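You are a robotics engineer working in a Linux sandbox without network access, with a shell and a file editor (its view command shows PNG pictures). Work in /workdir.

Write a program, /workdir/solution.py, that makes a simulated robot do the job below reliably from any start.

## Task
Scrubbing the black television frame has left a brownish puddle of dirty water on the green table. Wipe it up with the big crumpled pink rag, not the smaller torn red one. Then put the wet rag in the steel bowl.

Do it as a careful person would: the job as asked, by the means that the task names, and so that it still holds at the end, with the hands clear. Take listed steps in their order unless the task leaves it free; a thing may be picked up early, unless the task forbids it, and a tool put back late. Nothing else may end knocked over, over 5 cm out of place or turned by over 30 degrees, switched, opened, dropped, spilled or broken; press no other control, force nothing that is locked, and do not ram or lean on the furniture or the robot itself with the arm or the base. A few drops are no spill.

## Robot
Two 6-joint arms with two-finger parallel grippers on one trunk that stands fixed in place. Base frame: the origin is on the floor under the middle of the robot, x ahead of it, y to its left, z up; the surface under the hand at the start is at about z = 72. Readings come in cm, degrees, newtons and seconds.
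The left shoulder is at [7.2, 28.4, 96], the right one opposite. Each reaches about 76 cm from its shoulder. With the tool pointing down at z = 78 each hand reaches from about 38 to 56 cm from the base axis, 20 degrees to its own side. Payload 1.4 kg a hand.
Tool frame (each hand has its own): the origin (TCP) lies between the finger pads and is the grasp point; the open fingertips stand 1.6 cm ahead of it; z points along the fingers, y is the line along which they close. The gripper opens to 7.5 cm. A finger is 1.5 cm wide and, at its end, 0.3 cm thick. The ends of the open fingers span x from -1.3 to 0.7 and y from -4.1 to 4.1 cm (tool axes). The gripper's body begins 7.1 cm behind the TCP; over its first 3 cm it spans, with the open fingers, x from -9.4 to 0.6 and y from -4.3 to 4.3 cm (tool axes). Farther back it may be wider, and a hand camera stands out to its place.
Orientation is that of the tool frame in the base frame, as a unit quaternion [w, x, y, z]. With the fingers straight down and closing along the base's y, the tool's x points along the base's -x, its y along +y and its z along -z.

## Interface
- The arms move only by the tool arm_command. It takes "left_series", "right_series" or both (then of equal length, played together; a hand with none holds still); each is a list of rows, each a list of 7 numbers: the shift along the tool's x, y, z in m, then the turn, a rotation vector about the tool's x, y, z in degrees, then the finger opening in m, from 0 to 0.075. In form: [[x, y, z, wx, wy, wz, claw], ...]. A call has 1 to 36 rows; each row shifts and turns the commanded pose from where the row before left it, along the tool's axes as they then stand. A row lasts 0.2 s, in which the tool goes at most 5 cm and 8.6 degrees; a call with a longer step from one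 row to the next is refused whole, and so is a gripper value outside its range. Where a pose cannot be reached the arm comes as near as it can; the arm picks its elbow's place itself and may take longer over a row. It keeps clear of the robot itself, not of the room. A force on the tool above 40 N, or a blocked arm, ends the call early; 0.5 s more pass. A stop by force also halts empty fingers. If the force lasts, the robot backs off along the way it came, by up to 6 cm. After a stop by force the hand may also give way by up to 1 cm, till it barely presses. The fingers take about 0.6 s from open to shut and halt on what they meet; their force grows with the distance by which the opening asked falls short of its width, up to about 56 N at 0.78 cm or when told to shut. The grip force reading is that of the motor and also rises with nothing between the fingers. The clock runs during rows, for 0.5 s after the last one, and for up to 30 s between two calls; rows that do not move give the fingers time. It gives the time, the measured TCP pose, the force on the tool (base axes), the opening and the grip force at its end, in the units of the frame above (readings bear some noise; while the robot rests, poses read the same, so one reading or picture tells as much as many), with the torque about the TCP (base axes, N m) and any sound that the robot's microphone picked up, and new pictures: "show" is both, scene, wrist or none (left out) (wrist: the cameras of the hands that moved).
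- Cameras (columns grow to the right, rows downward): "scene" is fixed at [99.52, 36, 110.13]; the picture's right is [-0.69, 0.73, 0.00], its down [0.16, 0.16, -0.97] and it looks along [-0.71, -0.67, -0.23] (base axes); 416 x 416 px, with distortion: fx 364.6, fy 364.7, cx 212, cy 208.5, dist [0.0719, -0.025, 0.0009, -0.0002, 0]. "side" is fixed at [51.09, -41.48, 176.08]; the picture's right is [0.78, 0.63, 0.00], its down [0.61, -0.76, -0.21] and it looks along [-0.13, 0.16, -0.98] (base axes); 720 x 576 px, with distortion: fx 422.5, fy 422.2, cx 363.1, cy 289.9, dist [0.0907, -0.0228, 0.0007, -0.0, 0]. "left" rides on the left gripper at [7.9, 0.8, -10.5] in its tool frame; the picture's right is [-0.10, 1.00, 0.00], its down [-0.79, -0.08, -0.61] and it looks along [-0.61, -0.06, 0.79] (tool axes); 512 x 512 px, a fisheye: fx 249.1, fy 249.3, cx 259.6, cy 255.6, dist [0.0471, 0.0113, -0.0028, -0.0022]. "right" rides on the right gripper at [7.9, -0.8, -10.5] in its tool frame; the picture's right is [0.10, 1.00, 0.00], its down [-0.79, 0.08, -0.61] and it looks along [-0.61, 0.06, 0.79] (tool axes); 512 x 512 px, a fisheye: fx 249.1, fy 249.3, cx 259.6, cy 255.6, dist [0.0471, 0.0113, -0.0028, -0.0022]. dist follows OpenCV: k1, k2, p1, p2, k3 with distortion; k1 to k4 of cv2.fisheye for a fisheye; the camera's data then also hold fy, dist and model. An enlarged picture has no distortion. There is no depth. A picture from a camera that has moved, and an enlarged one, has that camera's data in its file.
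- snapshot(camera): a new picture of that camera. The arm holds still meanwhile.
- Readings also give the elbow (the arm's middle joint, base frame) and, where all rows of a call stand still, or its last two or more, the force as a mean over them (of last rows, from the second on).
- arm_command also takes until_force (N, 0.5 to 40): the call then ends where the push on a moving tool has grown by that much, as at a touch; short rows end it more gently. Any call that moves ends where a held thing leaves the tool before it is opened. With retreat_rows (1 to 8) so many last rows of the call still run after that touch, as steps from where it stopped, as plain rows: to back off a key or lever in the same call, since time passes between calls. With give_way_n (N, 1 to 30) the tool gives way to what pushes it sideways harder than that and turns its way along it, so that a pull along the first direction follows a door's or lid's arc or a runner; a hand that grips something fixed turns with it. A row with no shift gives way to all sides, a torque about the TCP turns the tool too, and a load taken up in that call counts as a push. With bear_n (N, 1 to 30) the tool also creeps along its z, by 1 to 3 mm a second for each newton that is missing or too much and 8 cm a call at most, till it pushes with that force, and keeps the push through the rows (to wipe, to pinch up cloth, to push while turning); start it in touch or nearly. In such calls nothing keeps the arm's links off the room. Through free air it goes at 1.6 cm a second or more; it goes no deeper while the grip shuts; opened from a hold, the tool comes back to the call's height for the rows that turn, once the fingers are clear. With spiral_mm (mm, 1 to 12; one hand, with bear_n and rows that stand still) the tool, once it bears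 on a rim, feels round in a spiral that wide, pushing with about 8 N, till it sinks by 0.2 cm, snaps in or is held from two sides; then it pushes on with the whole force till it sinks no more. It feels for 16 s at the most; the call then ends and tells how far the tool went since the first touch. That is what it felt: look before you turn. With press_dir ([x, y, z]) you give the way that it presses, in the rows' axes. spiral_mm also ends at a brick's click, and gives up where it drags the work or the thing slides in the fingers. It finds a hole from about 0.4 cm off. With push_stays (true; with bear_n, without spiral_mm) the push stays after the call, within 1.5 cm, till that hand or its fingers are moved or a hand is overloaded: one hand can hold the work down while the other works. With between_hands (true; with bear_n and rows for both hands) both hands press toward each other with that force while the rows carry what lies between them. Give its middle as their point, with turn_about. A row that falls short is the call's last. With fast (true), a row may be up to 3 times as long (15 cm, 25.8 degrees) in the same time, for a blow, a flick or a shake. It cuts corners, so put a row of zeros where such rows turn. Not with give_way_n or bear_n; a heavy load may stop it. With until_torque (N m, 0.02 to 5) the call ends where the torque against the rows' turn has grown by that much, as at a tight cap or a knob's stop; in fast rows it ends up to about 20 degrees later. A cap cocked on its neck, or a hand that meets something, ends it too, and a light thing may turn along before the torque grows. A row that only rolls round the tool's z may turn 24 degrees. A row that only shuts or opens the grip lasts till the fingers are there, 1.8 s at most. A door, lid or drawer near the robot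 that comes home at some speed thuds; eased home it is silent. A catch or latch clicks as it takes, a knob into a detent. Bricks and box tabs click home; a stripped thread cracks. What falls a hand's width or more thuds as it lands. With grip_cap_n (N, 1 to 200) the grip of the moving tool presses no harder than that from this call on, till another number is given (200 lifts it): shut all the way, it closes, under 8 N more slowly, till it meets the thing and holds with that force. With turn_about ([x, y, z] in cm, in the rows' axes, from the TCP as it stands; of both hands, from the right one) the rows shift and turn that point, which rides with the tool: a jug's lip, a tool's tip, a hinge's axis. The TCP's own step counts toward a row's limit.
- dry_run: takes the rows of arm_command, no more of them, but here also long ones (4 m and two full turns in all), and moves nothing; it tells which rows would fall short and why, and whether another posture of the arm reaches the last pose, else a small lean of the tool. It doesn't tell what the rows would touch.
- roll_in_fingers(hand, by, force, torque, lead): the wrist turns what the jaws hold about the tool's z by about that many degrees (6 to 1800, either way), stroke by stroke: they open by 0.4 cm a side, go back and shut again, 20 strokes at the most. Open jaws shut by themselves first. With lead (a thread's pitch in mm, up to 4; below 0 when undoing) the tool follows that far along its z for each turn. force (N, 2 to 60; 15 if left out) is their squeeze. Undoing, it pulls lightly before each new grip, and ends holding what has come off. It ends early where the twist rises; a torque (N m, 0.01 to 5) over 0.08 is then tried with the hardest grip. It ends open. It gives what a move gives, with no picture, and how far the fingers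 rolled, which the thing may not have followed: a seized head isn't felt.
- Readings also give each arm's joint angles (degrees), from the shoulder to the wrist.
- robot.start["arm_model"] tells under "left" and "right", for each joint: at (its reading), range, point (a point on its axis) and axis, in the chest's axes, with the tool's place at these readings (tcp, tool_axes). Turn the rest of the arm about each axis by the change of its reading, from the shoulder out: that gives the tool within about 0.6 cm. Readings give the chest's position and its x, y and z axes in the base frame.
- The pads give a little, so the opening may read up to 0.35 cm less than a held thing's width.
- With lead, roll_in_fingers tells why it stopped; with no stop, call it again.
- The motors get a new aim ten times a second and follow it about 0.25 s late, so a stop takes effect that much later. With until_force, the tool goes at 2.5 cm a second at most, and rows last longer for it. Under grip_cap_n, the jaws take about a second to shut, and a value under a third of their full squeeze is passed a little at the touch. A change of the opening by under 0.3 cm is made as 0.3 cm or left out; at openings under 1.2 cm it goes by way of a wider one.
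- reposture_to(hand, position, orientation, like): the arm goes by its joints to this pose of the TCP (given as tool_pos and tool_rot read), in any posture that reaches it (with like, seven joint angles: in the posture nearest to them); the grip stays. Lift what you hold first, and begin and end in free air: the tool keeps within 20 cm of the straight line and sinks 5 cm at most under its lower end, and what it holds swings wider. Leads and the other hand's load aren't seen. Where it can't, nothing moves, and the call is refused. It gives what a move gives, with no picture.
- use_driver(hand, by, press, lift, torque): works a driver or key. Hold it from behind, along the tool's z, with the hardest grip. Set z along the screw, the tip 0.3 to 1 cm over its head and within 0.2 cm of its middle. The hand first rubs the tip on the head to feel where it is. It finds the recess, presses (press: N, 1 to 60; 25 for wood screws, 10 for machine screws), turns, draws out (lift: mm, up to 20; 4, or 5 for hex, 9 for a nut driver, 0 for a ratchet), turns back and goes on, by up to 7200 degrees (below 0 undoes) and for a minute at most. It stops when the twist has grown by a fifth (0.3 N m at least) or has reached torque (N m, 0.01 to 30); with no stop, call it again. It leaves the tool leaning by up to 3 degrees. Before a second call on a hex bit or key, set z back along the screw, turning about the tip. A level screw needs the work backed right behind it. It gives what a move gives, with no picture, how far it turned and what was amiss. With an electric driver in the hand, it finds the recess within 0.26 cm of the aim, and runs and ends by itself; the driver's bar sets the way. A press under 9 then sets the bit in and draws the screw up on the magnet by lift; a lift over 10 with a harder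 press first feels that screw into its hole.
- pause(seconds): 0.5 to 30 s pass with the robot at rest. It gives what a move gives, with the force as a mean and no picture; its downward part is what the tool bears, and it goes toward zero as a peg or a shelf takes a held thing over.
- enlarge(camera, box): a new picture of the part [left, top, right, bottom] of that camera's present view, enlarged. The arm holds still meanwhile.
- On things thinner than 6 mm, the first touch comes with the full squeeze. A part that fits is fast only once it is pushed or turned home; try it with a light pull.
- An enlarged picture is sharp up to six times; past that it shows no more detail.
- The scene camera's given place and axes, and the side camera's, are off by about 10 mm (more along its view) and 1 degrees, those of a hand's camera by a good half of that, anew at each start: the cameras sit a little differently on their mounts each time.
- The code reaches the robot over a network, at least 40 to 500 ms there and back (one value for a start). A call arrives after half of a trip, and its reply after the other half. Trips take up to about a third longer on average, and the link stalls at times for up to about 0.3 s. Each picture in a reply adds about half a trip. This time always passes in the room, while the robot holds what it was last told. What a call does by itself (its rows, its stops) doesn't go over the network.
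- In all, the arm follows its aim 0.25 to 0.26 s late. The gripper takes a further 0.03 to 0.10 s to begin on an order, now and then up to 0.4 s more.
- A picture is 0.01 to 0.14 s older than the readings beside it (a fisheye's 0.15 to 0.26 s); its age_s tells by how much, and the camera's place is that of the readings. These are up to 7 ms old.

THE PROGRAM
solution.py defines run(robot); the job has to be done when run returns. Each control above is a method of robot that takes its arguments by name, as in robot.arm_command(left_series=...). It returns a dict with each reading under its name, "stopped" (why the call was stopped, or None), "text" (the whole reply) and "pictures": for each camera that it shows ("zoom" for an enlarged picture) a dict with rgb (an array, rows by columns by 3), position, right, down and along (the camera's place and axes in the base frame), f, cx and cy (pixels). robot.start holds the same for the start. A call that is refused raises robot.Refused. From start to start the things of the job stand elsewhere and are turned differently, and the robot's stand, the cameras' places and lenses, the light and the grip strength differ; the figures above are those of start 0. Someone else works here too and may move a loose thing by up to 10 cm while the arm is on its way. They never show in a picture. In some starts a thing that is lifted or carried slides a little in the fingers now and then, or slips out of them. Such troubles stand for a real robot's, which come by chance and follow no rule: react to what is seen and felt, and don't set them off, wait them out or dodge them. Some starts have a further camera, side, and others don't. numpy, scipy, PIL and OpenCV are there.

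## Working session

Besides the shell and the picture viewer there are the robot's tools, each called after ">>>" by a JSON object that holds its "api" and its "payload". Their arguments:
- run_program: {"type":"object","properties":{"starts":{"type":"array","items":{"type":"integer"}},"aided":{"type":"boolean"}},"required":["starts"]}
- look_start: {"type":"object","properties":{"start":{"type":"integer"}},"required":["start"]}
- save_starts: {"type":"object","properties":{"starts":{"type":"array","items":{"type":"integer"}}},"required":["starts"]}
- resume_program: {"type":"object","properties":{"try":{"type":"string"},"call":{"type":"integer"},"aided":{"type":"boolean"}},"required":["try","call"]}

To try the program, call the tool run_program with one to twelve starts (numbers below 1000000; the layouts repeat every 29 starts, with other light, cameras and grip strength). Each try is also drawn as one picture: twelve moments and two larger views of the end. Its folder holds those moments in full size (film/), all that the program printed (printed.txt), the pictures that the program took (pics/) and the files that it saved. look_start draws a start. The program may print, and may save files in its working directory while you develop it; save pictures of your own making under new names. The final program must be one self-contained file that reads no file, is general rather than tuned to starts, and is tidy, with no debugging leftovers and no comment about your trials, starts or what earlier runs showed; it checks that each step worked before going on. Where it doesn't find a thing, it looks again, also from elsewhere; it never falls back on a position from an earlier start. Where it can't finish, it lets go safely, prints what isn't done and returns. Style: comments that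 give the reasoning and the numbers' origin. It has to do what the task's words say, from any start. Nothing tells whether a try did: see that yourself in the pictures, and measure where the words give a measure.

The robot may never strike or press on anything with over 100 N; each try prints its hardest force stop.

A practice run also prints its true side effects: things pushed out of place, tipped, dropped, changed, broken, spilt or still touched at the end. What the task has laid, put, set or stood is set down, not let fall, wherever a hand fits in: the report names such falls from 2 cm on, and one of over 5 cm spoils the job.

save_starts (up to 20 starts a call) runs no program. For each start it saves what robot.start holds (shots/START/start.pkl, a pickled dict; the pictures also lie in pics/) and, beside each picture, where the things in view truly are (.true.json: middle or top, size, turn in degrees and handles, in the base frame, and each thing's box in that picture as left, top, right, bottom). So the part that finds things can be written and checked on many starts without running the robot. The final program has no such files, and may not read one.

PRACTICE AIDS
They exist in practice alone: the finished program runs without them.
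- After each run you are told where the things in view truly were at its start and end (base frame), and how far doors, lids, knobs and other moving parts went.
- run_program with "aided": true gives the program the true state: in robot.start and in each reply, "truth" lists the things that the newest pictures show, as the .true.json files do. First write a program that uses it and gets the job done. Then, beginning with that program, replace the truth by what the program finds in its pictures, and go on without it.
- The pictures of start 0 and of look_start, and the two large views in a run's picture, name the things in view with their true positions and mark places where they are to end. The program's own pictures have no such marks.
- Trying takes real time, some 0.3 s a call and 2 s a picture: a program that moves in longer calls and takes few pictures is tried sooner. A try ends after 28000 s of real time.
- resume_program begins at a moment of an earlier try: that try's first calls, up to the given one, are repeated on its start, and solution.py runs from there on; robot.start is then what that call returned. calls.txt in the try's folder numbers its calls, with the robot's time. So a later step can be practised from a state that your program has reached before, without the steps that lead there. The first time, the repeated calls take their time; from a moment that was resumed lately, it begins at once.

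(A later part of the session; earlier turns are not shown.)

```bash
cd /workdir && wc -l dev/main.py && sed -n 1,420p dev/main.py
```

```text
1019 dev/main.py
"""Wipe up the puddle with the pink rag, then set the rag down in the steel bowl.

Lengths are in cm and angles in degrees, in the base frame. The arm's readings are off by
several degrees, so what is seen from afar only serves to bring the hand near: every place
that is acted on is measured again by the hand's own camera from right above it.
"""
import itertools

import cv2
import numpy as np
from scipy.spatial.transform import Rotation

TABLE_Z = 72.0                # from the robot's data; the hand feels for the exact height
TOUCH_Z = TABLE_Z + 1.6       # the fingertips stand 1.6 cm ahead of the TCP
BOWL_R, BOWL_FLOOR_R, RIM_Z = 10.0, 4.0, TABLE_Z + 9  # the bowl is 20 cm wide and 9 cm high
RAG_HANG = 21.0               # held near an edge, the rag hangs about this far down
CARRY_Z = TABLE_Z + RAG_HANG + 2
OVER_RIM_Z = RIM_Z + RAG_HANG + 1
LOOK_Z = RIM_Z + 6            # the empty fingertips pass 4 cm over the rim
OPEN = 7.5                    # the gripper's full opening
NARROW = 2.0                  # opening on the way: the hand is then 10 cm wide, not 15
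MAX_TILT = 38                 # tilted farther, the hand camera would come down to the table
BOWL_MARGIN = 2.0             # covers the error of the bowl's measured place
WIPE_R = 2.5                  # small circles soak the water up; long strokes smear it about
DRY_AREA = 0.6                # cm2 of specks that may stay, of a puddle of some 40 cm2


class Stopped(Exception):
    """A move ended early, on a force or because the rag left the fingers."""


class Unfinished(Exception):
    """The job cannot be taken any further."""


LOG = []  #D
def note(*a):  #D
    LOG.append(' '.join(str(np.round(x, 2)) if isinstance(x, (np.ndarray, float, np.floating)) else str(x) for x in a))  #D
    open('log.txt', 'w').write('\n'.join(LOG) + '\n')  #D
def length(v):
    return np.linalg.norm(v, axis=-1)


def direction(degrees):
    return np.stack([np.cos(np.radians(degrees)), np.sin(np.radians(degrees))], axis=-1)


def bearing(v):
    return np.degrees(np.arctan2(v[1], v[0]))


def at_height(xy, z):
    xy = np.asarray(xy, float)[..., :2]
    return np.concatenate([xy, np.full((*xy.shape[:-1], 1), z)], axis=-1)


# ---------------------------------------------------------------- pictures

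def project(cam, points):
    """Pixel columns and rows of base-frame points; far off the picture where not in view."""
    d = np.asarray(points, float) - cam['position']
    x, y, z = d @ cam['right'], d @ cam['down'], d @ cam['along']
    k = cam.get('dist')
    if cam.get('model') == 'fisheye':
        r = np.hypot(x, y) + 1e-9
        t = np.arctan2(r, z)
        s = t * (1 + k[0] * t**2 + k[1] * t**4 + k[2] * t**6 + k[3] * t**8) / r
        u, v, ok = x * s, y * s, t < 1.08  # the image circle ends a little beyond this angle
    else:
        ok, z = z > 1, np.maximum(z, 1e-3)
        u, v = x / z, y / z
        if k is not None:
            r2 = u * u + v * v
            ok &= r2 < 1.6  # farther out the distortion polynomial folds back
            g = 1 + k[0] * r2 + k[1] * r2**2 + k[4] * r2**3
            u, v = (u * g + 2 * k[2] * u * v + k[3] * (r2 + 2 * u * u),
                    v * g + k[2] * (r2 + 2 * v * v) + 2 * k[3] * u * v)
    return (np.where(ok, cam['cx'] + cam['f'] * u, -1e3),
            np.where(ok, cam['cy'] + cam.get('fy', cam['f']) * v, -1e3))


def disc(radius_px):
    n = 2 * int(round(radius_px)) + 1
    return cv2.getStructuringElement(cv2.MORPH_ELLIPSE, (n, n))


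def opened(mask, radius_px):
    return cv2.morphologyEx(mask.astype('u1'), cv2.MORPH_OPEN, disc(radius_px)) > 0


def closed(mask, radius_px):
    return cv2.morphologyEx(mask.astype('u1'), cv2.MORPH_CLOSE, disc(radius_px)) > 0


def grown(mask, radius_px):
    return cv2.dilate(mask.astype('u1'), disc(radius_px)) > 0


def depth_in(mask):
    """For each pixel, its distance in pixels from the nearest one outside the mask."""
    return cv2.distanceTransform(mask.astype('u1'), cv2.DIST_L2, 5)


def blobs(mask, least_px):
    """The connected parts of a mask, largest first."""
    n, labels, stats, _ = cv2.connectedComponentsWithStats(mask.astype('u1'))
    order = sorted(range(1, n), key=lambda i: -stats[i, cv2.CC_STAT_AREA])
    return [labels == i for i in order if stats[i, cv2.CC_STAT_AREA] >= least_px]


class Picture:
    """A picture as log colour ratios against the table's own green.

    The channels are red/green, blue/green and brightness. Taking off the table's values
    removes the exposure and the colour cast, which differ between cameras.
    """

    def __init__(self, cam, fingertips=None):
        self.cam = cam
        self.eye = np.asarray(cam['position'], float)
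        # In a hand camera's picture the gripper fills the rows below its fingertips.
        self.finger_row = np.inf if fingertips is None else project(cam, fingertips)[1] - 8
        log = np.log(cv2.GaussianBlur(np.asarray(cam['rgb']).astype('f4'), (0, 0), 1.0) + 8)
        red, green, blue = log.transpose(2, 0, 1)[:3]
        self.tones = np.dstack([red - green, blue - green, green])
        near = Plan(self, (45, 0), (30, 60), TABLE_Z, 1)
        table = (near.seen & (near.light > 4.3) & (abs(near.blue) < 0.15)
                 & (near.red > -0.3) & (near.red < -0.02))
        if table.sum() > 50:
            table &= near.red <= np.percentile(near.red[table], 75)  # leave out greenish floor
            self.tones -= [np.median(c[table]) for c in (near.red, near.blue, near.light)]
        else:
            self.tones -= (-0.09, -0.01, 5.35)  # the table under neutral light


class Samples:
    """What a picture shows at an array of base-frame points."""

    def __init__(self, picture, points):
        u, v = project(picture.cam, points)
        rows, cols = picture.tones.shape[:2]
        values = cv2.remap(picture.tones, u.astype('f4'), v.astype('f4'), cv2.INTER_LINEAR)
        self.red, self.blue, self.light = values.transpose(2, 0, 1)
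        self.seen = (u >= 0) & (v >= 0) & (u <= cols - 1) & (v <= rows - 1)
        self.off_fingers = self.seen & (v < picture.finger_row)

    def table(self):
        # Neutral grey (steel, floor) is about 0.09 redder than the table: split halfway.
        return (self.seen & (self.red < 0.045) & (self.red > -0.12) & (abs(self.blue) < 0.12)
                & (self.light > -1.0))

    def pink(self):
        # On these axes the pink rag has a hue of 27.5 +- 2 degrees and a strength above 0.5;
        # the red rag has 18 degrees, the red tool handles 5 and the purple brush over 45.
        hue = np.degrees(np.arctan2(self.blue, self.red))
        return self.seen & (hue > 23) & (hue < 38) & (np.hypot(self.red, self.blue) > 0.45)

    def brown(self):
        # The puddle is 0.26 less blue and 0.10 redder than the table; thin smears show
        # about two thirds of that, the table's own mottling under 0.06.
        return (self.seen & (self.blue < -0.1) & (self.red > 0.015) & (self.red < 0.2)
                & (self.light > -1.2))


class Plan(Samples):
    """A picture redrawn as seen from straight above, for things that lie at height z."""

    def __init__(self, picture, middle, half, z, px_per_cm):
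        axes = [m + np.arange(-h, h, 1 / px_per_cm)
                for m, h in zip(middle, np.broadcast_to(half, 2))]
        self.xy = np.dstack(np.meshgrid(*axes, indexing='ij'))
        self.eye, self.z, self.scale = picture.eye, z, px_per_cm
        super().__init__(picture, at_height(self.xy, z))

    def area(self, mask):
        return mask.sum() / self.scale**2

    def behind_bowl(self, bowl):
        """Where the bowl stands, or hides the table from this camera."""
        if bowl is None:
            return np.zeros_like(self.seen)
        shrink = (self.eye[2] - RIM_Z) / (self.eye[2] - self.z)
        at_rim = self.eye[:2] + (self.xy - self.eye[:2]) * shrink
        return (length(at_rim - bowl) < BOWL_R + 1) | (length(self.xy - bowl) < BOWL_FLOOR_R + 3)


# ---------------------------------------------------------------- finding things

def rag_patch(picture, middle=(50, 0), half=(40, 80)):
    """The biggest pink patch as (plan, mask), or None. Its folds lie 1.5 cm high on average."""
    plan = Plan(picture, middle, half, TABLE_Z + 1.5, 2)
    found = blobs(opened(closed(plan.pink(), 1), 2), 25 * plan.scale**2)  # 25 cm2: balled up
    return (plan, found[0]) if found else None


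def find_rag(picture):
    patch = rag_patch(picture)
    return None if patch is None else patch[0].xy[patch[1]].mean(0)


def find_puddle(picture, middle=(45, 0), half=(30, 65)):
    """The middle of the biggest brown patch that has bare table around it, or None."""
    plan = Plan(picture, middle, half, TABLE_Z, 3)
    table = plan.table()
    for patch in blobs(closed(opened(plan.brown(), 1), 2), 8 * plan.scale**2):
        ring = grown(patch, 3 * plan.scale) & ~grown(patch, plan.scale)
        if plan.area(patch) < 200 and table[ring].mean() > 0.5:  # else cardboard or wood
            return plan.xy[patch].mean(0)
    return None


def find_bowl(picture, expected=None):
    """The middle of the bowl's rim, or None.

    Redrawn at its own height, the rim is a circle with no green inside it and green all
    around it (the outer wall mirrors the table). A ring filter proposes places, and a
    circle fitted to the edge of the green confirms one.
    """
    plan = Plan(picture, (40, 0), (35, 65), RIM_Z, 1.5)
    table, seen = plan.table().astype('f4'), plan.seen.astype('f4')
    n = int((BOWL_R + 4) * plan.scale)
    away = np.hypot(*np.mgrid[-n:n + 1, -n:n + 1]) / plan.scale

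    def green_share(inner, outer):
        ring = ((away >= inner) & (away <= outer)).astype('f4')
        green, shown = (cv2.filter2D(image, -1, ring, borderType=cv2.BORDER_CONSTANT)
                        for image in (table, seen))
        return green / np.maximum(shown, 0.4 * ring.sum())

    score = green_share(BOWL_R + 0.3, BOWL_R + 2.5) - 2 * green_share(0, BOWL_R - 1)
    guesses = [] if expected is None else [expected]
    while len(guesses) < 6 and score.max() > 0.05:
        guesses.append(plan.xy[np.unravel_index(score.argmax(), score.shape)])
        score[length(plan.xy - guesses[-1]) < 5] = -1
    best, best_margin = None, 0
    for guess in guesses:
        share, centre, radius = fit_rim(picture, guess)
        if share:
            # A rim that looks too big is nearer to the camera than assumed.
            place = picture.eye[:2] + (centre - picture.eye[:2]) * BOWL_R / radius
            # Other edges fit up to a third of a circle, so a place far from the expected
            # one needs more than that, while a short arc confirms the expected one.
            off = np.inf if expected is None else length(place - expected)
            margin = share - np.interp(off, (3, 12, 20), (0.25, 0.35, 0.44))
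            if margin > best_margin:
                best, best_margin = place, margin
                note('   rim', float(share), place, radius)  #D
    return best


def fit_rim(picture, guess):
    """(share of the circumference that fits, centre, radius) of a rim near the guess."""
    rays = direction(np.arange(0, 360, 4))
    xy = guess + rays[:, None] * np.arange(BOWL_R - 5, BOWL_R + 5, 0.1)[None, :, None]
    shown = Samples(picture, at_height(xy, RIM_Z))
    green = shown.table()
    steel = shown.seen & ~green & ~shown.pink() & (shown.light > -1.2)  # fingers are darker
    run = 8  # an edge is 0.8 cm of steel followed by as much of green
    steel, green = (np.lib.stride_tricks.sliding_window_view(mask, run, axis=1).mean(2)
                    for mask in (steel, green))
    step = steel[:, :-run] + green[:, run:]
    edge = xy[np.arange(len(rays)), step.argmax(1) + run][step.max(1) > 1.5]
    best = np.zeros(len(edge), bool)
    rng = np.random.default_rng(0)
    for _ in range(150 if len(edge) > 15 else 0):
        centre, radius = circle_through(rng.choice(edge, 3, replace=False))
        close = abs(length(edge - centre) - radius) < 0.3
        if abs(radius / BOWL_R - 1) < 0.2 and close.sum() > best.sum():
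            best = close
    if not best.any():
        return 0, None, None
    return (best.sum() / len(rays), *circle_through(edge[best]))


def circle_through(points):
    lhs = np.c_[2 * points, np.ones(len(points))]
    x, y, k = np.linalg.lstsq(lhs, (points**2).sum(1), rcond=None)[0]
    return np.array([x, y]), np.sqrt(max(k + x * x + y * y, 1e-6))


def agreed_place(find, pictures):
    """The median of what several pictures say, or None if none shows the thing."""
    places = [place for place in map(find, pictures) if place is not None]
    return np.median(places, axis=0) if places else None


class TableMap:
    """Where the hand camera has seen bare table, and big dark things such as the TV frame.

    The map has one cell per cm. An upright thing also marks the table that it hides,
    which errs on the safe side.
    """
    MIDDLE, HALF = np.array([50, 0]), np.array([50, 90])

    def __init__(self):
        self.bare = np.zeros(2 * self.HALF, bool)
        self.dark = np.zeros(2 * self.HALF, bool)

    def add(self, picture, bowl):
        plan = Plan(picture, self.MIDDLE, self.HALF, TABLE_Z, 1)
        bowl_mask = plan.behind_bowl(bowl)
        self.bare |= opened(closed(plan.table() | plan.pink() | plan.brown(), 1), 2)
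        dark = plan.off_fingers & (plan.light < -0.9) & ~plan.pink() & ~bowl_mask
        for patch in blobs(opened(dark, 1), 40):  # hand tools cover less than 40 cm2
            # What rises to the camera's height hides the table far out; a crate on the
            # floor shows only close below it.
            if length(plan.xy[patch] - plan.eye[:2]).max() > 35:
                self.dark |= patch

    def _read(self, layer, xy):
        cell = np.clip(np.round(xy - self.MIDDLE + self.HALF).astype(int), 0, 2 * self.HALF - 1)
        return layer[cell[..., 0], cell[..., 1]]

    def room(self, xy):
        """The distance from the nearest dark thing."""
        return self._read(depth_in(~self.dark), xy)

    def inland(self, xy):
        """The distance from the table's edge."""
        return self._read(depth_in(closed(self.bare, 3)), xy)


# ---------------------------------------------------------------- the arm

def hand_outline(opening):
    """Points on the outside of the fingers, the gripper's body and its camera (tool axes)."""
    points = []
    for side, base_x in itertools.product((-1, 1), (-1, -8)):
        # The fingers are wedges, 3.8 cm thick where they meet the body.
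        points += list(np.linspace([0, side * (opening / 2 + 0.3), 1.6],
                                   [base_x, side * (opening / 2 + 3.8), -7.1], 6))
    points += list(at_height([-4.4, 0] + 5 * direction(np.arange(0, 360, 30)), -7.1))
    points += list(itertools.product((6.4, 9.4), (-2.3, 2.3), (-9, -12)))
    points += [(2, 0, -10), (4, 0, -10), (0, 0, 1.6)]  # the camera's bracket, the grip's middle
    return np.array(points)


def bowl_gap(points, bowl):
    """How near the points come to the bowl when they are lowered straight to their places."""
    out, up = length(points[..., :2] - bowl) - BOWL_R, points[..., 2] - RIM_Z
    slope = np.arctan2(RIM_Z - TABLE_Z, BOWL_R - BOWL_FLOOR_R)  # the wall, taken as a cone
    to_wall = up * np.cos(slope) - out * np.sin(slope)
    return np.where(up > 0, np.hypot(out, up), np.where(out < 0, to_wall, out)).min()


class Arm:
    """One arm. Rows are relative, so this keeps track of the commanded pose."""

    def __init__(self, robot, hand):
        self.robot, self.hand, self.reply = robot, hand, robot.start
        self.pos, self.rot = self.measured()
        self.opening = OPEN
        model = robot.start['arm_model'][hand]
        joints = np.array(model['point'])
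        turret, shoulder, _, elbow, wrist = (joints[:5] @ np.array(robot.start['chest axes'])
                                             + robot.start['chest position'])
        self.base = turret[:2]
        self.side = np.sign(self.base[1])
        self.shoulder = np.array([length(shoulder[:2] - self.base), shoulder[2]])
        self.span = length(elbow - shoulder) + length(wrist - elbow)
        self.wrist = np.array(model['tool_axes']) @ (joints[4] - model['tcp'])

    def reading(self, name):
        return self.reply[f'{self.hand}_{name}']

    def measured(self):
        w, x, y, z = self.reading('tool_rot')
        return np.array(self.reading('tool_pos')), Rotation.from_quat([x, y, z, w]).as_matrix()

    def fingertips(self):
        pos, rot = self.measured()
        return pos + rot @ [0, 0, TOUCH_Z - TABLE_Z]

    def outward(self, xy):
        away = np.asarray(xy)[..., :2] - self.base
        return away / length(away)[..., None]

    def orientation(self, pos, tilt, yaw=0, lean=0):
        """Fingers down, turned left by yaw, pointed left by lean and outward by tilt."""
        angles = [yaw, lean, -tilt]
        turn = (Rotation.from_euler('z', bearing(self.outward(pos)), degrees=True)
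                * Rotation.from_euler('zxy', angles, degrees=True))
        return turn.as_matrix() @ np.diag([-1.0, 1, -1])

    def yaw_to_see(self, pos, target):
        """The yaw that puts a target beside the fingers and the rag in the hand's picture."""
        off = bearing(target - pos[:2]) - bearing(self.outward(pos))
        off = (off + 180) % 360 - 180
        return float(np.clip(off - np.copysign(80, off), -80, 80))

    def reaches(self, pos, rot):
        """Whether a pose leaves the elbow bent and the wrist short of its stop."""
        wrist = pos + rot @ self.wrist
        line = np.array([length(wrist[:2] - self.base), wrist[2]]) - self.shoulder
        stretch = length(line) / self.span
        if stretch > 0.978:
            return False
        forearm = bearing(line) - np.degrees(np.arccos(stretch))  # the two links are alike
        fingers = bearing([rot[:2, 2] @ self.outward(wrist), rot[2, 2]])
        return forearm - fingers < 95  # the wrist bends down by 102 degrees at most

    def within_reach(self, pos, tilt, yaw=0):
        """The pose at pos, tilted more and then drawn inward as far as the reach demands."""
        pos = np.array(pos, float)
        for _ in range(200):
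            rot = self.orientation(pos, tilt, yaw)
            if self.reaches(pos, rot):
                break
            if tilt < MAX_TILT:
                tilt += 1
            else:
                pos[:2] -= 0.5 * self.outward(pos)
        return pos, rot

    def move(self, path, rot=None, step=2.5):
        """Go through one or more points at `step` cm a row, turning on the way to the first."""
        rows = []
        rot = self.rot if rot is None else rot
        for point in np.atleast_2d(path):
            turn = Rotation.from_matrix(self.rot.T @ rot).as_rotvec(degrees=True)
```

```bash
cd /workdir && sed -n 420,1019p dev/main.py
```

```text
            turn = Rotation.from_matrix(self.rot.T @ rot).as_rotvec(degrees=True)
            n = int(np.ceil(max(length(point - self.pos) / step, length(turn) / 7, 1)))
            for k in range(n):
                axes = self.rot @ Rotation.from_rotvec(turn * k / n, degrees=True).as_matrix()
                rows.append([*(point - self.pos) @ axes / n / 100, *turn / n])
            self.pos, self.rot = np.array(point, float), rot
        for first in range(0, len(rows), 36):  # a call takes 36 rows
            self._send(rows[first:first + 36])

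    def grip(self, opening):
        self.opening = opening
        self._send([[0] * 6] * (1 if opening else 2))  # shutting on cloth is slow

    def _send(self, rows):
        series = [[*map(float, row), self.opening / 100] for row in rows]
        self.reply = self.robot.arm_command(**{f'{self.hand}_series': series})
        note(' ', self.hand[0], 't', float(self.reply['time_s']), 'cmd', self.pos, 'tilt', float(np.degrees(np.arccos(-.99999 * self.rot[2, 2]))), 'off', self.measured()[0] - self.pos, 'F', self.reading('force'), 'w', self.reading('width'), self.reading('gripper_force'), *[x for x in self.reply['text'].split('\n') if not x.startswith(('left_', 'right_', 'time_s', 'chest', 'right joints', 'left joints', 'stops so far'))])  #D
        if self.reply['stopped']:
            self.pos, self.rot = self.measured()
            raise Stopped(self.reply['stopped'])

    def rise(self, z):
        """Go up to z, tilting or drawing inward only as late as the reach demands it."""
        straight = self.reaches(at_height(self.pos, z), self.rot)
        for height in [z] if straight else [min(z, RIM_Z + 3), z]:
            pos = at_height(self.pos, height)
            if height < self.pos[2] + 0.5:
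                continue
            if self.reaches(pos, self.rot):
                self.move(pos)
            else:
                turn = Rotation.from_matrix(self.orientation(pos, 0).T @ self.rot)
                roll, _, tilt = turn.as_euler('zxy', degrees=True)
                self.move(*self.within_reach(pos, -tilt, -roll))

    def press_down(self, depth):
        """From free air, lower the hand until its command lies `depth` under what it touches.

        The force readings drown in friction, but the soft joints give about 2.5 N for each
        cm that the hand is held back, so that distance serves as the measure.
        """
        sag = np.clip(self.measured()[0][2] - self.pos[2], -0.5, 1.0)
        z = TOUCH_Z - depth
        for _ in range(4):
            self.move(at_height(self.pos, z), step=1.4)
            held = self.measured()[0][2] - z - sag
            if abs(held - depth) < 0.5:
                return
            z += held - depth - (0.5 if held < 0.4 else 0)
        raise Unfinished('the hand does not feel the table where it should be')

    def look(self):
        cam = self.robot.snapshot(camera=self.hand)['pictures'][self.hand]
        return Picture(cam, self.fingertips())

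    def to_post(self, heading=0, z=CARRY_Z + 2, tilt=28):
        """Go to a high, drawn-in pose that overlooks the table along a heading."""
        pos = at_height(self.base + 27 * direction(heading), z)
        self.move(*self.within_reach(pos, tilt), step=3)


# ---------------------------------------------------------------- the job

class Job:
    def __init__(self, robot):
        self.robot = robot
        self.arms = [Arm(robot, 'left'), Arm(robot, 'right')]
        self.arm = None
        self.map = TableMap()
        self.rag = self.puddle = self.bowl = None  # where each was last seen
        self.water = None       # points of the table that are still wet
        self.water_area = np.inf
        self.clutter = None     # points of the things that lie near the puddle
        self.holding = False
        self.misses = 0         # pinches that caught nothing
        self.lean = 0           # sideways correction that levels the fingertips
        self.missed_at = None   # the rag's middle before the last miss
        self.wipes = 0
        self.lookouts = []
        self.view_shift = None  # (lookout, its error on the untouched puddle)
        self.in_bowl = False

    def wiping_due(self):
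        # From the third wipe on a few drops are no reason to rub on next to the brush.
        limit = DRY_AREA if self.wipes < 3 else 2.5 * DRY_AREA
        return self.water_area > limit and self.wipes < 7

    def work(self):
        """Do whichever step is due, so that a slip or a stop anywhere is made up for."""
        stops = 0
        for _ in range(40):
            try:
                if self.arm is None:
                    self.get_bearings()
                elif self.water is None:
                    self.study_puddle()
                elif not self.holding:
                    self.fetch_rag()
                elif self.wiping_due():
                    self.wipe()
                else:
                    self.put_in_bowl()
                    if self.in_bowl:
                        return
            except Stopped as stop:
                note('STOP', stop)  #D
                stops += 1
                if stops > 10:
                    raise Unfinished(f'the arm keeps being stopped ({stop})')
                self.recover()
        raise Unfinished('the steps keep failing')

    def recover(self):
        """After a stop, rise clear of everything and see whether the rag is still held."""
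        if self.arm is None:
            return
        for _ in range(3):
            try:
                self.arm.rise(CARRY_Z)
                break
            except Stopped:
                continue
        self.arm.pos, self.arm.rot = self.arm.measured()
        if self.arm.opening == 0:
            self.look_holding()

    # ------------------------------------------------------------ looking

    def look(self):
        """A picture from the empty hand; it also goes into the map."""
        picture = self.arm.look()
        self.track_bowl(picture)
        self.map.add(picture, self.bowl)
        return picture

    def look_holding(self):
        """A picture from the raised hand, which also tells whether the rag hangs from it."""
        picture = self.arm.look()
        sideways = self.arm.rot[:, 1]
        below = np.array([[self.arm.fingertips() + y * sideways - [0, 0, z]
                           for y in np.linspace(-1.5, 1.5, 7)] for z in np.linspace(0.5, 2.5, 5)])
        self.holding = Samples(picture, below).pink().mean() > 0.25
        note('holding', float(Samples(picture, below).pink().mean()))  #D
        if not self.holding:
            self.rag = self.arm.pos[:2].copy()  # if it slipped out, it lies about here
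        return picture

    def track_bowl(self, picture):
        """Someone may shift the bowl at any time. Gives the shift, or None if it is not seen."""
        place = find_bowl(picture, self.bowl)
        if place is None:
            return None
        shift, self.bowl = length(place - self.bowl), place
        note('bowl', place, 'shift', shift)  #D
        return shift

    def search(self, find, name, arms=None):
        """Look for a thing from several high places, and last with the fixed cameras."""
        note('SEARCH', name)  #D
        for arm in arms or [self.arm]:
            z = OVER_RIM_Z if self.holding else CARRY_Z + 2
            arm.rise(z)
            for heading in (0, -30, -60, 30):  # negative: toward the other arm
                arm.to_post(heading * arm.side, z)
                place = find(arm.look())
                if place is not None:
                    return place
            arm.to_post(0, z)
        fixed = [camera for camera in self.robot.start['pictures']
                 if camera not in ('left', 'right')]
        place = agreed_place(find, [Picture(self.robot.snapshot(camera=camera)['pictures'][camera])
                                    for camera in fixed])
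        if place is None:
            raise Unfinished(f'the {name} is nowhere to be seen')
        return place

    def get_bearings(self):
        """Place the things roughly, choose the arm nearer to the rag and park the other."""
        pictures = [Picture(cam) for cam in self.robot.start['pictures'].values()]
        self.rag, self.puddle, self.bowl = (agreed_place(find, pictures)
                                            for find in (find_rag, find_puddle, find_bowl))
        note('bearings', self.rag, self.puddle, self.bowl)  #D
        if self.rag is None:
            for arm in self.arms:
                arm.to_post()
            self.rag = self.search(find_rag, 'pink rag', self.arms)
        working, idle = sorted(self.arms, key=lambda arm: length(self.rag - arm.base))
        idle.to_post()
        self.arm = working

    def study_puddle(self):
        """Map the surroundings, then measure the puddle from close above."""
        arm = self.arm
        if self.bowl is None:
            self.bowl = self.search(find_bowl, 'steel bowl')
        if self.puddle is None:
            self.puddle = self.search(find_puddle, 'puddle')
        arm.opening = NARROW
        arm.to_post(bearing((self.puddle + self.rag) / 2 - arm.base), tilt=MAX_TILT)
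        picture = self.look()
        seen = find_rag(picture)
        self.rag = self.rag if seen is None else seen
        for _ in range(3):
            pos = at_height(self.puddle, LOOK_Z)
            arm.move(*arm.within_reach(pos, 10, arm.yaw_to_see(pos, self.bowl)), step=3)
            picture = self.look()
            self.puddle = find_puddle(picture, pos[:2], 15)
            note('puddle', self.puddle)  #D
            if self.puddle is None:
                self.puddle = self.search(find_puddle, 'puddle')
            elif length(self.puddle - pos[:2]) < 4:
                break
        else:
            raise Unfinished('the puddle cannot be made out from close by')
        plan = Plan(picture, self.puddle, 14, TABLE_Z, 4)
        water = opened(plan.brown(), 1) & (length(plan.xy - self.puddle) < 9)
        other = plan.off_fingers & ~plan.table() & ~grown(water, 2) & ~plan.behind_bowl(self.bowl)
        shift = self.puddle_shift()
        self.puddle = self.puddle + shift
        self.clutter = plan.xy[opened(other, 2)][::4] + shift  # opening removes the table's seam
        self.water, self.water_area = plan.xy[water] + shift, plan.area(water)
        note('water', self.water_area, 'clutter', len(self.clutter), length(self.clutter - self.puddle).min(initial=99))  #D

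    def puddle_shift(self):
        """The correction from a look at half the height, which halves the readings' error."""
        arm = self.arm
        pos = at_height(self.puddle, TABLE_Z + 8)
        rot = self.posture(pos, 10, NARROW, arm.yaw_to_see(pos, self.bowl), play=3)
        if rot is None:
            return 0
        arm.move(pos, rot)
        seen = find_puddle(arm.look(), self.puddle, 12)
        arm.rise(LOOK_Z)
        note('puddle low', seen)  #D
        return 0 if seen is None or length(seen - self.puddle) > 3 else seen - self.puddle

    # ------------------------------------------------------------ postures

    def posture(self, pos, tilt, opening, yaw=0, lean=0, play=0):
        """The orientation nearest to the given one that reaches pos and clears the bowl.

        `play` is how far the hand will move about sideways. None if there is no such one.
        """
        around = at_height(play * direction(np.arange(0, 360, 45)), 0)[:, None]
        outline = hand_outline(opening)
        changes = itertools.product(range(-40, 41, 2), (0, -30, 30, -60, 60), (0, -10, 10, -20, 20))
        for d_tilt, d_yaw, d_lean in sorted(changes, key=lambda c: np.abs(c) @ [1, 0.4, 1.5]):
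            if -6 <= tilt + d_tilt <= MAX_TILT + 1 and abs(yaw + d_yaw) <= 90:
                rot = self.arm.orientation(pos, tilt + d_tilt, yaw + d_yaw, lean + d_lean)
                if (self.arm.reaches(pos, rot)
                        and bowl_gap(pos + outline @ rot.T + around, self.bowl) >= BOWL_MARGIN):
                    note('posture', tilt + d_tilt, yaw + d_yaw, lean + d_lean)  #D
                    return rot
        return None

    # ------------------------------------------------------------ taking the rag

    def spare_room(self, places, opening):
        """How far the slanted hand stays from dark things when it reaches out to places."""
        # It is lower than the TV frame up to 22 cm behind the fingertips. There the wrist
        # is 10 cm wide; the fingers' bases make it wider at the front.
        behind = np.arange(-4, 23, 2)
        half_width = np.where(behind < 6, max(5, opening / 2 + 3.8), 5)
        line = places - behind[:, None, None] * self.arm.outward(places)
        return (self.map.room(line) - half_width[:, None]).min(0)

    def choose_pinch(self, plan, mask):
        """(place, orientation, opening) for a pinch as near to the rag's middle as can be.

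        In the middle the cloth is crumpled, so it folds easily between the fingers, and
        held there it hangs shortest and spreads evenly for wiping.
        """
        arm = self.arm
        seen, inset = plan.xy[::2, ::2][mask[::2, ::2]], depth_in(mask)[::2, ::2][mask[::2, ::2]]
        outward = arm.outward(seen)
        far = arm.within_reach(at_height(arm.base + 80 * outward[0], TOUCH_Z + 3), MAX_TILT)[0]
        beyond = np.maximum(0, length(seen - arm.base) - length(far[:2] - arm.base))
        points = seen - beyond[:, None] * outward
        spare = self.spare_room(points, OPEN)
        # After two misses, try another fold.
        aside = (0, 0, 2.5, -2.5)[self.misses % 4] * outward[0] @ [[0, 1], [-1, 0]]
        cost = (length(points - plan.xy[mask].mean(0) - aside) + 3 * np.maximum(0, 4 - spare)
                + np.maximum(0, 5 - inset / plan.scale) + 3 * beyond)
        cost[(beyond > 8) | (spare < 1.5)] = np.inf
        tried = []
        for i in np.argsort(cost):
            if np.isinf(cost[i]) or len(tried) > 12:
                break
            if any(length(points[i] - place) < 2 for place in tried):
                continue
            tried.append(points[i])
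            in_bowl = length(points[i] - self.bowl) < BOWL_R
            opening = 4.0 if in_bowl else OPEN
            # 32 degrees of tilt keep the whole rag in view and reach across the table.
            rot = self.posture(at_height(points[i], TOUCH_Z), 8 if in_bowl else 32, opening,
                               lean=self.lean)
            if rot is not None:
                note('pinch at', points[i], 'middle', plan.xy[mask].mean(0), 'area', plan.area(mask), 'spare', spare[i], 'inset', inset[i] / plan.scale)  #D
                return points[i], rot, opening
        return None

    def hover_over_rag(self):
        """Close in on the rag look by look. Gives the pinch chosen from right above it."""
        arm = self.arm
        hovering = self.missed_at is not None
        if not hovering:
            # Stand 13 cm back, so that all of the rag shows and its rough place does no
            # harm, and swing aside as far as it takes to pass the TV frame.
            arm.rise(LOOK_Z)
            away = self.rag - arm.base
            swings = np.arange(-12, 13)
            ways = direction(bearing(away) + swings)
            spare = self.spare_room(arm.base + length(away) * ways, NARROW)
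            way = ways[(np.minimum(spare, 6) - abs(swings) / 4).argmax()]
            place = arm.base + np.clip(length(away) - 13, 25, 50) * way
            arm.opening = NARROW
            arm.move(*arm.within_reach(at_height(place, LOOK_Z), MAX_TILT - 2), step=3)
        for _ in range(5):
            patch = rag_patch(self.look(), self.rag, 28)
            if patch is None:
                return None
            self.rag = patch[0].xy[patch[1]].mean(0)
            if self.missed_at is not None:
                # If only one finger bore on the cloth, it has dragged the rag toward the
                # other one instead of folding it: lower that other finger.
                drag = (self.rag - self.missed_at) @ arm.rot[:2, 1]
                self.lean = np.clip(self.lean - 4 * np.sign(drag) * (abs(drag) > 1), -8, 8)
                note('drag', drag, 'lean', self.lean)  #D
                self.missed_at = None
            pinch = self.choose_pinch(*patch)
            if pinch is None or (hovering and length(pinch[0] - arm.pos[:2]) < 4):
                return pinch
            place, rot, _ = pinch
            # 5 cm over the folds, or over the rim where any part of the hand could meet it.
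            near_bowl = length(place - self.bowl) < BOWL_R + 18
            pos = at_height(place, LOOK_Z if near_bowl else TABLE_Z + 9)
            while not arm.reaches(pos, rot) and length(pos[:2] - place) < 10:
                pos[:2] -= 0.5 * arm.outward(pos)
            arm.move(pos, rot)
            hovering = True
        return None

    def fetch_rag(self):
        """Pinch a fold of the rag, lift it and see that it hangs from the fingers."""
        arm = self.arm
        if self.misses >= 8:
            raise Unfinished('the fingers get no hold on the rag')
        pinch = self.hover_over_rag()
        if pinch is None:
            self.misses, self.missed_at = self.misses + 1, None
            self.rag = self.search(find_rag, 'pink rag')
            return
        place, rot, opening = pinch
        hover = arm.pos, arm.rot
        above = at_height(place, arm.pos[2] - 2)
        arm.move(above, rot, step=1.5)
        arm.opening = opening  # the fingers take 0.6 s to open, the way down is longer
        arm.press_down(2.0 if self.misses == 0 else 3.0)
        arm.grip(0)
        # A fold of the rag reads 0.15 to 0.7 cm. Much more means that a tool is caught in it.
        if 0.05 < arm.reading('width') < 1.3:
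            arm.rise(CARRY_Z)
            self.look_holding()
            self.misses += not self.holding
        else:
            self.misses += 1
            arm.move(at_height(place, TOUCH_Z + 1.5))  # unload first, so as not to drag it
            arm.grip(opening)
            arm.move(above)
            arm.move(*hover)
            self.missed_at = self.rag

    # ------------------------------------------------------------ wiping

    def rank_lookouts(self):
        """Poses from which the puddle's place shows beside the hanging rag, best first."""
        arm, ranked = self.arm, []
        for angle in range(0, 360, 15):
            # 18 cm aside, the rag no longer hides any of the wiped patch.
            wanted = at_height(self.puddle + 18 * direction(angle), CARRY_Z)
            yaw = arm.yaw_to_see(wanted, self.puddle)
            pos, rot = arm.within_reach(wanted, 6, yaw)
            room = self.map.room(pos[:2])
            if room > 12 and length(pos - wanted) < 2:
                # Best is a pose that is upright, handy, and over free table, from which a
                # rag that slips out can be picked up again.
                cost = (np.degrees(np.arccos(-rot[2, 2])) / 2 + abs(yaw) / 10
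                        + length(pos - arm.pos) / 5 + max(0, 16 - room)
                        + 3 * max(0, 8 - self.map.inland(pos[:2]))
                        + 2 * max(0, 21 - length(pos[:2] - self.bowl)))
                ranked.append((cost, pos, rot))
        return [(pos, rot) for _, pos, rot in sorted(ranked, key=lambda entry: entry[0])]

    def free_lookouts(self):
        """Up to three lookouts that differ and that the bowl is not in the way of."""
        self.lookouts = self.lookouts or self.rank_lookouts()
        chosen = []
        for pos, rot in self.lookouts:
            if (length(pos[:2] - self.bowl) > BOWL_R + 6
                    and all(length(pos - other) > 8 for other, _ in chosen)):
                chosen.append((pos, rot))
        return chosen[:3]

    def carry(self, pos, rot):
        """Carry the rag to a pose, keeping away from the TV frame and over the bowl's rim."""
        arm = self.arm
        stages = [(pos, rot)]
        room = self.map.room(np.linspace(arm.pos, pos, 20)[:, :2])
        if room.min() < min(14, room[0] - 1.5, room[-1] - 1.5):
            stages.insert(0, arm.within_reach(at_height(self.puddle, pos[2]), 10))
        for pos, rot in stages:
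            way = np.linspace(arm.pos, pos, 20)[:, :2]
            if length(way - self.bowl).min() < BOWL_R + 4 and pos[2] < OVER_RIM_Z:
                arm.rise(OVER_RIM_Z)
                arm.move(*arm.within_reach(at_height(pos, OVER_RIM_Z), 20))
            arm.move(pos, rot)

    def inspect(self):
        """See what is still wet, from further lookouts while part of the patch is hidden."""
        water = judged = False
        used = self.free_lookouts()
        for pos, rot in used:
            self.carry(pos, rot)
            picture = self.look_holding()
            if not self.holding:
                return
            self.track_bowl(picture)
            if self.wipes == 0:
                # The untouched puddle shows how far this slanting view misplaces things.
                seen = find_puddle(picture, self.puddle, 14)
                self.view_shift = pos, np.zeros(2) if seen is None else seen - self.puddle
                note('view shift', *self.view_shift)  #D
                return
            shift = self.view_shift[1] * (length(pos - self.view_shift[0]) < 6)
            plan = Plan(picture, self.puddle + shift, 14, TABLE_Z, 8)
            off_centre = length(plan.xy - self.puddle - shift)
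            bare = plan.table()
            spots = opened(plan.brown() & ~plan.behind_bowl(self.bowl), 2) & (off_centre < 13)
            water = water | spots
            judged = judged | closed(bare | spots, 4)
            note('inspect', pos, 'area', plan.area(water), 'judged', judged[off_centre < 8].mean())  #D
            # Smears reach about 8 cm from the middle; the brush covers a little of that.
            if judged[off_centre < 8].mean() > 0.9 or plan.area(water) > 5 * DRY_AREA:
                break
        if used and (judged[off_centre < 5].mean() > 0.8 or plan.area(water) > DRY_AREA):
            self.water, self.water_area = (plan.xy - shift)[water], plan.area(water)
        elif self.view_shift is None:
            self.view_shift = self.arm.pos, np.zeros(2)

    def wipe_centre(self):
        """The place to circle about: on the most water, and off the things nearby."""
        steps = np.arange(-10, 10.1, 0.5)
        places = self.puddle + np.array(list(itertools.product(steps, steps)))
        water = self.water[::1 + len(self.water) // 300]
        # The pressed rag soaks well within 4 cm of the fingers, and thinly beyond.
        cover = np.exp(-(length(places[:, None] - water) / 6)**2).mean(1)
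        room = length(places[:, None] - self.clutter).min(1, initial=np.inf)
        # 6.5 cm off, only loose cloth brushes a thing. Go nearer only for water that stays.
        keep_off = max(6.5 - 1.2 * self.wipes, 3)
        score = cover * np.clip(1 + (room - keep_off) / 3, 0, 1)
        return places[score.argmax()]

    def wiping_pose(self, centre):
        """(centre, orientation), moved off the bowl if that stands too near."""
        yaw = self.arm.yaw_to_see(centre, self.bowl)
        for extra in range(9):
            place = centre + extra * direction(bearing(centre - self.bowl))
            rot = self.posture(at_height(place, TOUCH_Z), 10, 0, yaw, play=WIPE_R)
            if rot is not None:
                note('wipe at', place, 'extra', extra)  #D
                return place, rot
        raise Unfinished('the bowl leaves no room to wipe')

    def wipe(self):
        """Lay the rag on the water, rub it in two small circles, and look at the result."""
        arm = self.arm
        if self.view_shift is None:
            self.inspect()
            return
        wanted = self.wipe_centre()
        self.carry(*arm.within_reach(at_height(wanted, CARRY_Z), 10,
                                     arm.yaw_to_see(wanted, self.bowl)))
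        self.track_bowl(self.look_holding())
        if not self.holding:
            return
        # Just over the rim's height, a bowl that stands near is measured best.
        centre, rot = self.wiping_pose(wanted)
        arm.move(at_height(centre, RIM_Z + 5), rot)
        for _ in range(3):
            if (self.track_bowl(arm.look()) or 0) < 1.5:
                break
        centre, rot = self.wiping_pose(wanted)
        arm.move(at_height(centre, RIM_Z + 2), rot)
        arm.press_down(1.2)
        circles = centre + WIPE_R * direction(np.arange(0, 721, 15))
        arm.move(at_height(circles, arm.pos[2]), step=0.9)
        self.wipes += 1
        arm.rise(CARRY_Z)
        self.inspect()

    # ------------------------------------------------------------ putting the rag away

    def centre_over_bowl(self):
        """Carry the rag over the rim until the hand stands over the bowl's middle."""
        arm = self.arm
        arm.rise(OVER_RIM_Z)
        searched = False
        for _ in range(6):
            self.carry(*arm.within_reach(at_height(self.bowl, OVER_RIM_Z), 18))
            picture = self.look_holding()
            shift = self.track_bowl(picture)
            # From this height the rag can hide most of the rim. Then a look from the side
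            # has to do; the rim shows again as the hand comes down.
            if not self.holding or (searched if shift is None else shift < 3):
                return
            if shift is None:
                self.bowl, searched = self.search(find_bowl, 'steel bowl'), True
        raise Unfinished('the bowl does not stay in one place')

    def release_pose(self):
        """The lowest pose in the bowl that keeps the hand and its camera off the rim.

        5 cm over the bowl's floor the bunched rag rests on it, so nothing is let fall.
        """
        for z in np.arange(TABLE_Z + 5, RIM_Z + 1):
            for short in (0, 1.5, 3):
                pos = at_height(self.bowl - short * self.arm.outward(self.bowl), z)
                rot = self.posture(pos, 8, 5)
                if rot is not None:
                    return pos, rot
        raise Unfinished('the bowl is out of reach')

    def put_in_bowl(self):
        """Lower the rag into the bowl in stages, let go, and check that all of it is in."""
        arm = self.arm
        self.centre_over_bowl()
        if not self.holding:
            return
        for z in (RIM_Z + 11, RIM_Z + 3):
            pos, rot = self.release_pose()
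            arm.move(*arm.within_reach(at_height(pos, z), 8), step=2)
            shift = self.track_bowl(arm.look())
            if shift is None or shift > 2.5:  # it is no longer where it was: start from above
                return
        arm.move(*self.release_pose(), step=1.5)
        if (self.track_bowl(arm.look()) or 0) > 3.5:
            return
        arm.grip(5)
        self.holding = False
        arm.rise(CARRY_Z)
        self.in_bowl = self.rag_lies_in_bowl()

    def rag_lies_in_bowl(self):
        """Whether the rim encloses all of the rag, as seen from above the bowl."""
        arm = self.arm
        for _ in range(3):
            picture = arm.look()
            shift = self.track_bowl(picture)
            if shift is None:
                self.bowl = self.search(find_bowl, 'steel bowl')
            elif length(self.bowl - arm.pos[:2]) < 6:
                break
            arm.move(*arm.within_reach(at_height(self.bowl, CARRY_Z), 10))
        plan = Plan(picture, self.bowl, 22, RIM_Z, 2)
        pink = opened(plan.pink(), 1)
        outside = length(plan.xy - self.bowl) > BOWL_R + 0.5
        self.rag = self.bowl
        note('in bowl', plan.area(pink & ~outside), 'outside', plan.area(pink & outside))  #D
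        return plan.area(pink & ~outside) > 8 and plan.area(pink & outside) < 2

    def finish(self):
        """Set down whatever is still held, and draw the hand back."""
        arm = self.arm
        if arm is None:
            return
        if arm.opening == 0:
            arm.rise(CARRY_Z)
            for pos, rot in self.free_lookouts()[:1]:  # a lookout lies over free table
                self.carry(pos, rot)
            arm.move(at_height(arm.pos, TOUCH_Z + 2))
            arm.grip(5)
        arm.rise(CARRY_Z)
        arm.to_post()


def run(robot):
    job = Job(robot)
    try:
        job.work()
    except (Unfinished, robot.Refused) as trouble:
        print(f'Giving up: {trouble}.')
    try:
        job.finish()
    except (Stopped, robot.Refused) as trouble:
        print(f'The hand could not be drawn back: {trouble}')
    if job.water_area > 2.5 * DRY_AREA:
        print('Not done: the puddle is not wiped up.')
    if not job.in_bowl:
        print('Not done: the rag is not in the bowl.')
    print('wipes', job.wipes, 'left', job.water_area, 'misses', job.misses, 't', job.arm.reply['time_s'])  #D
```

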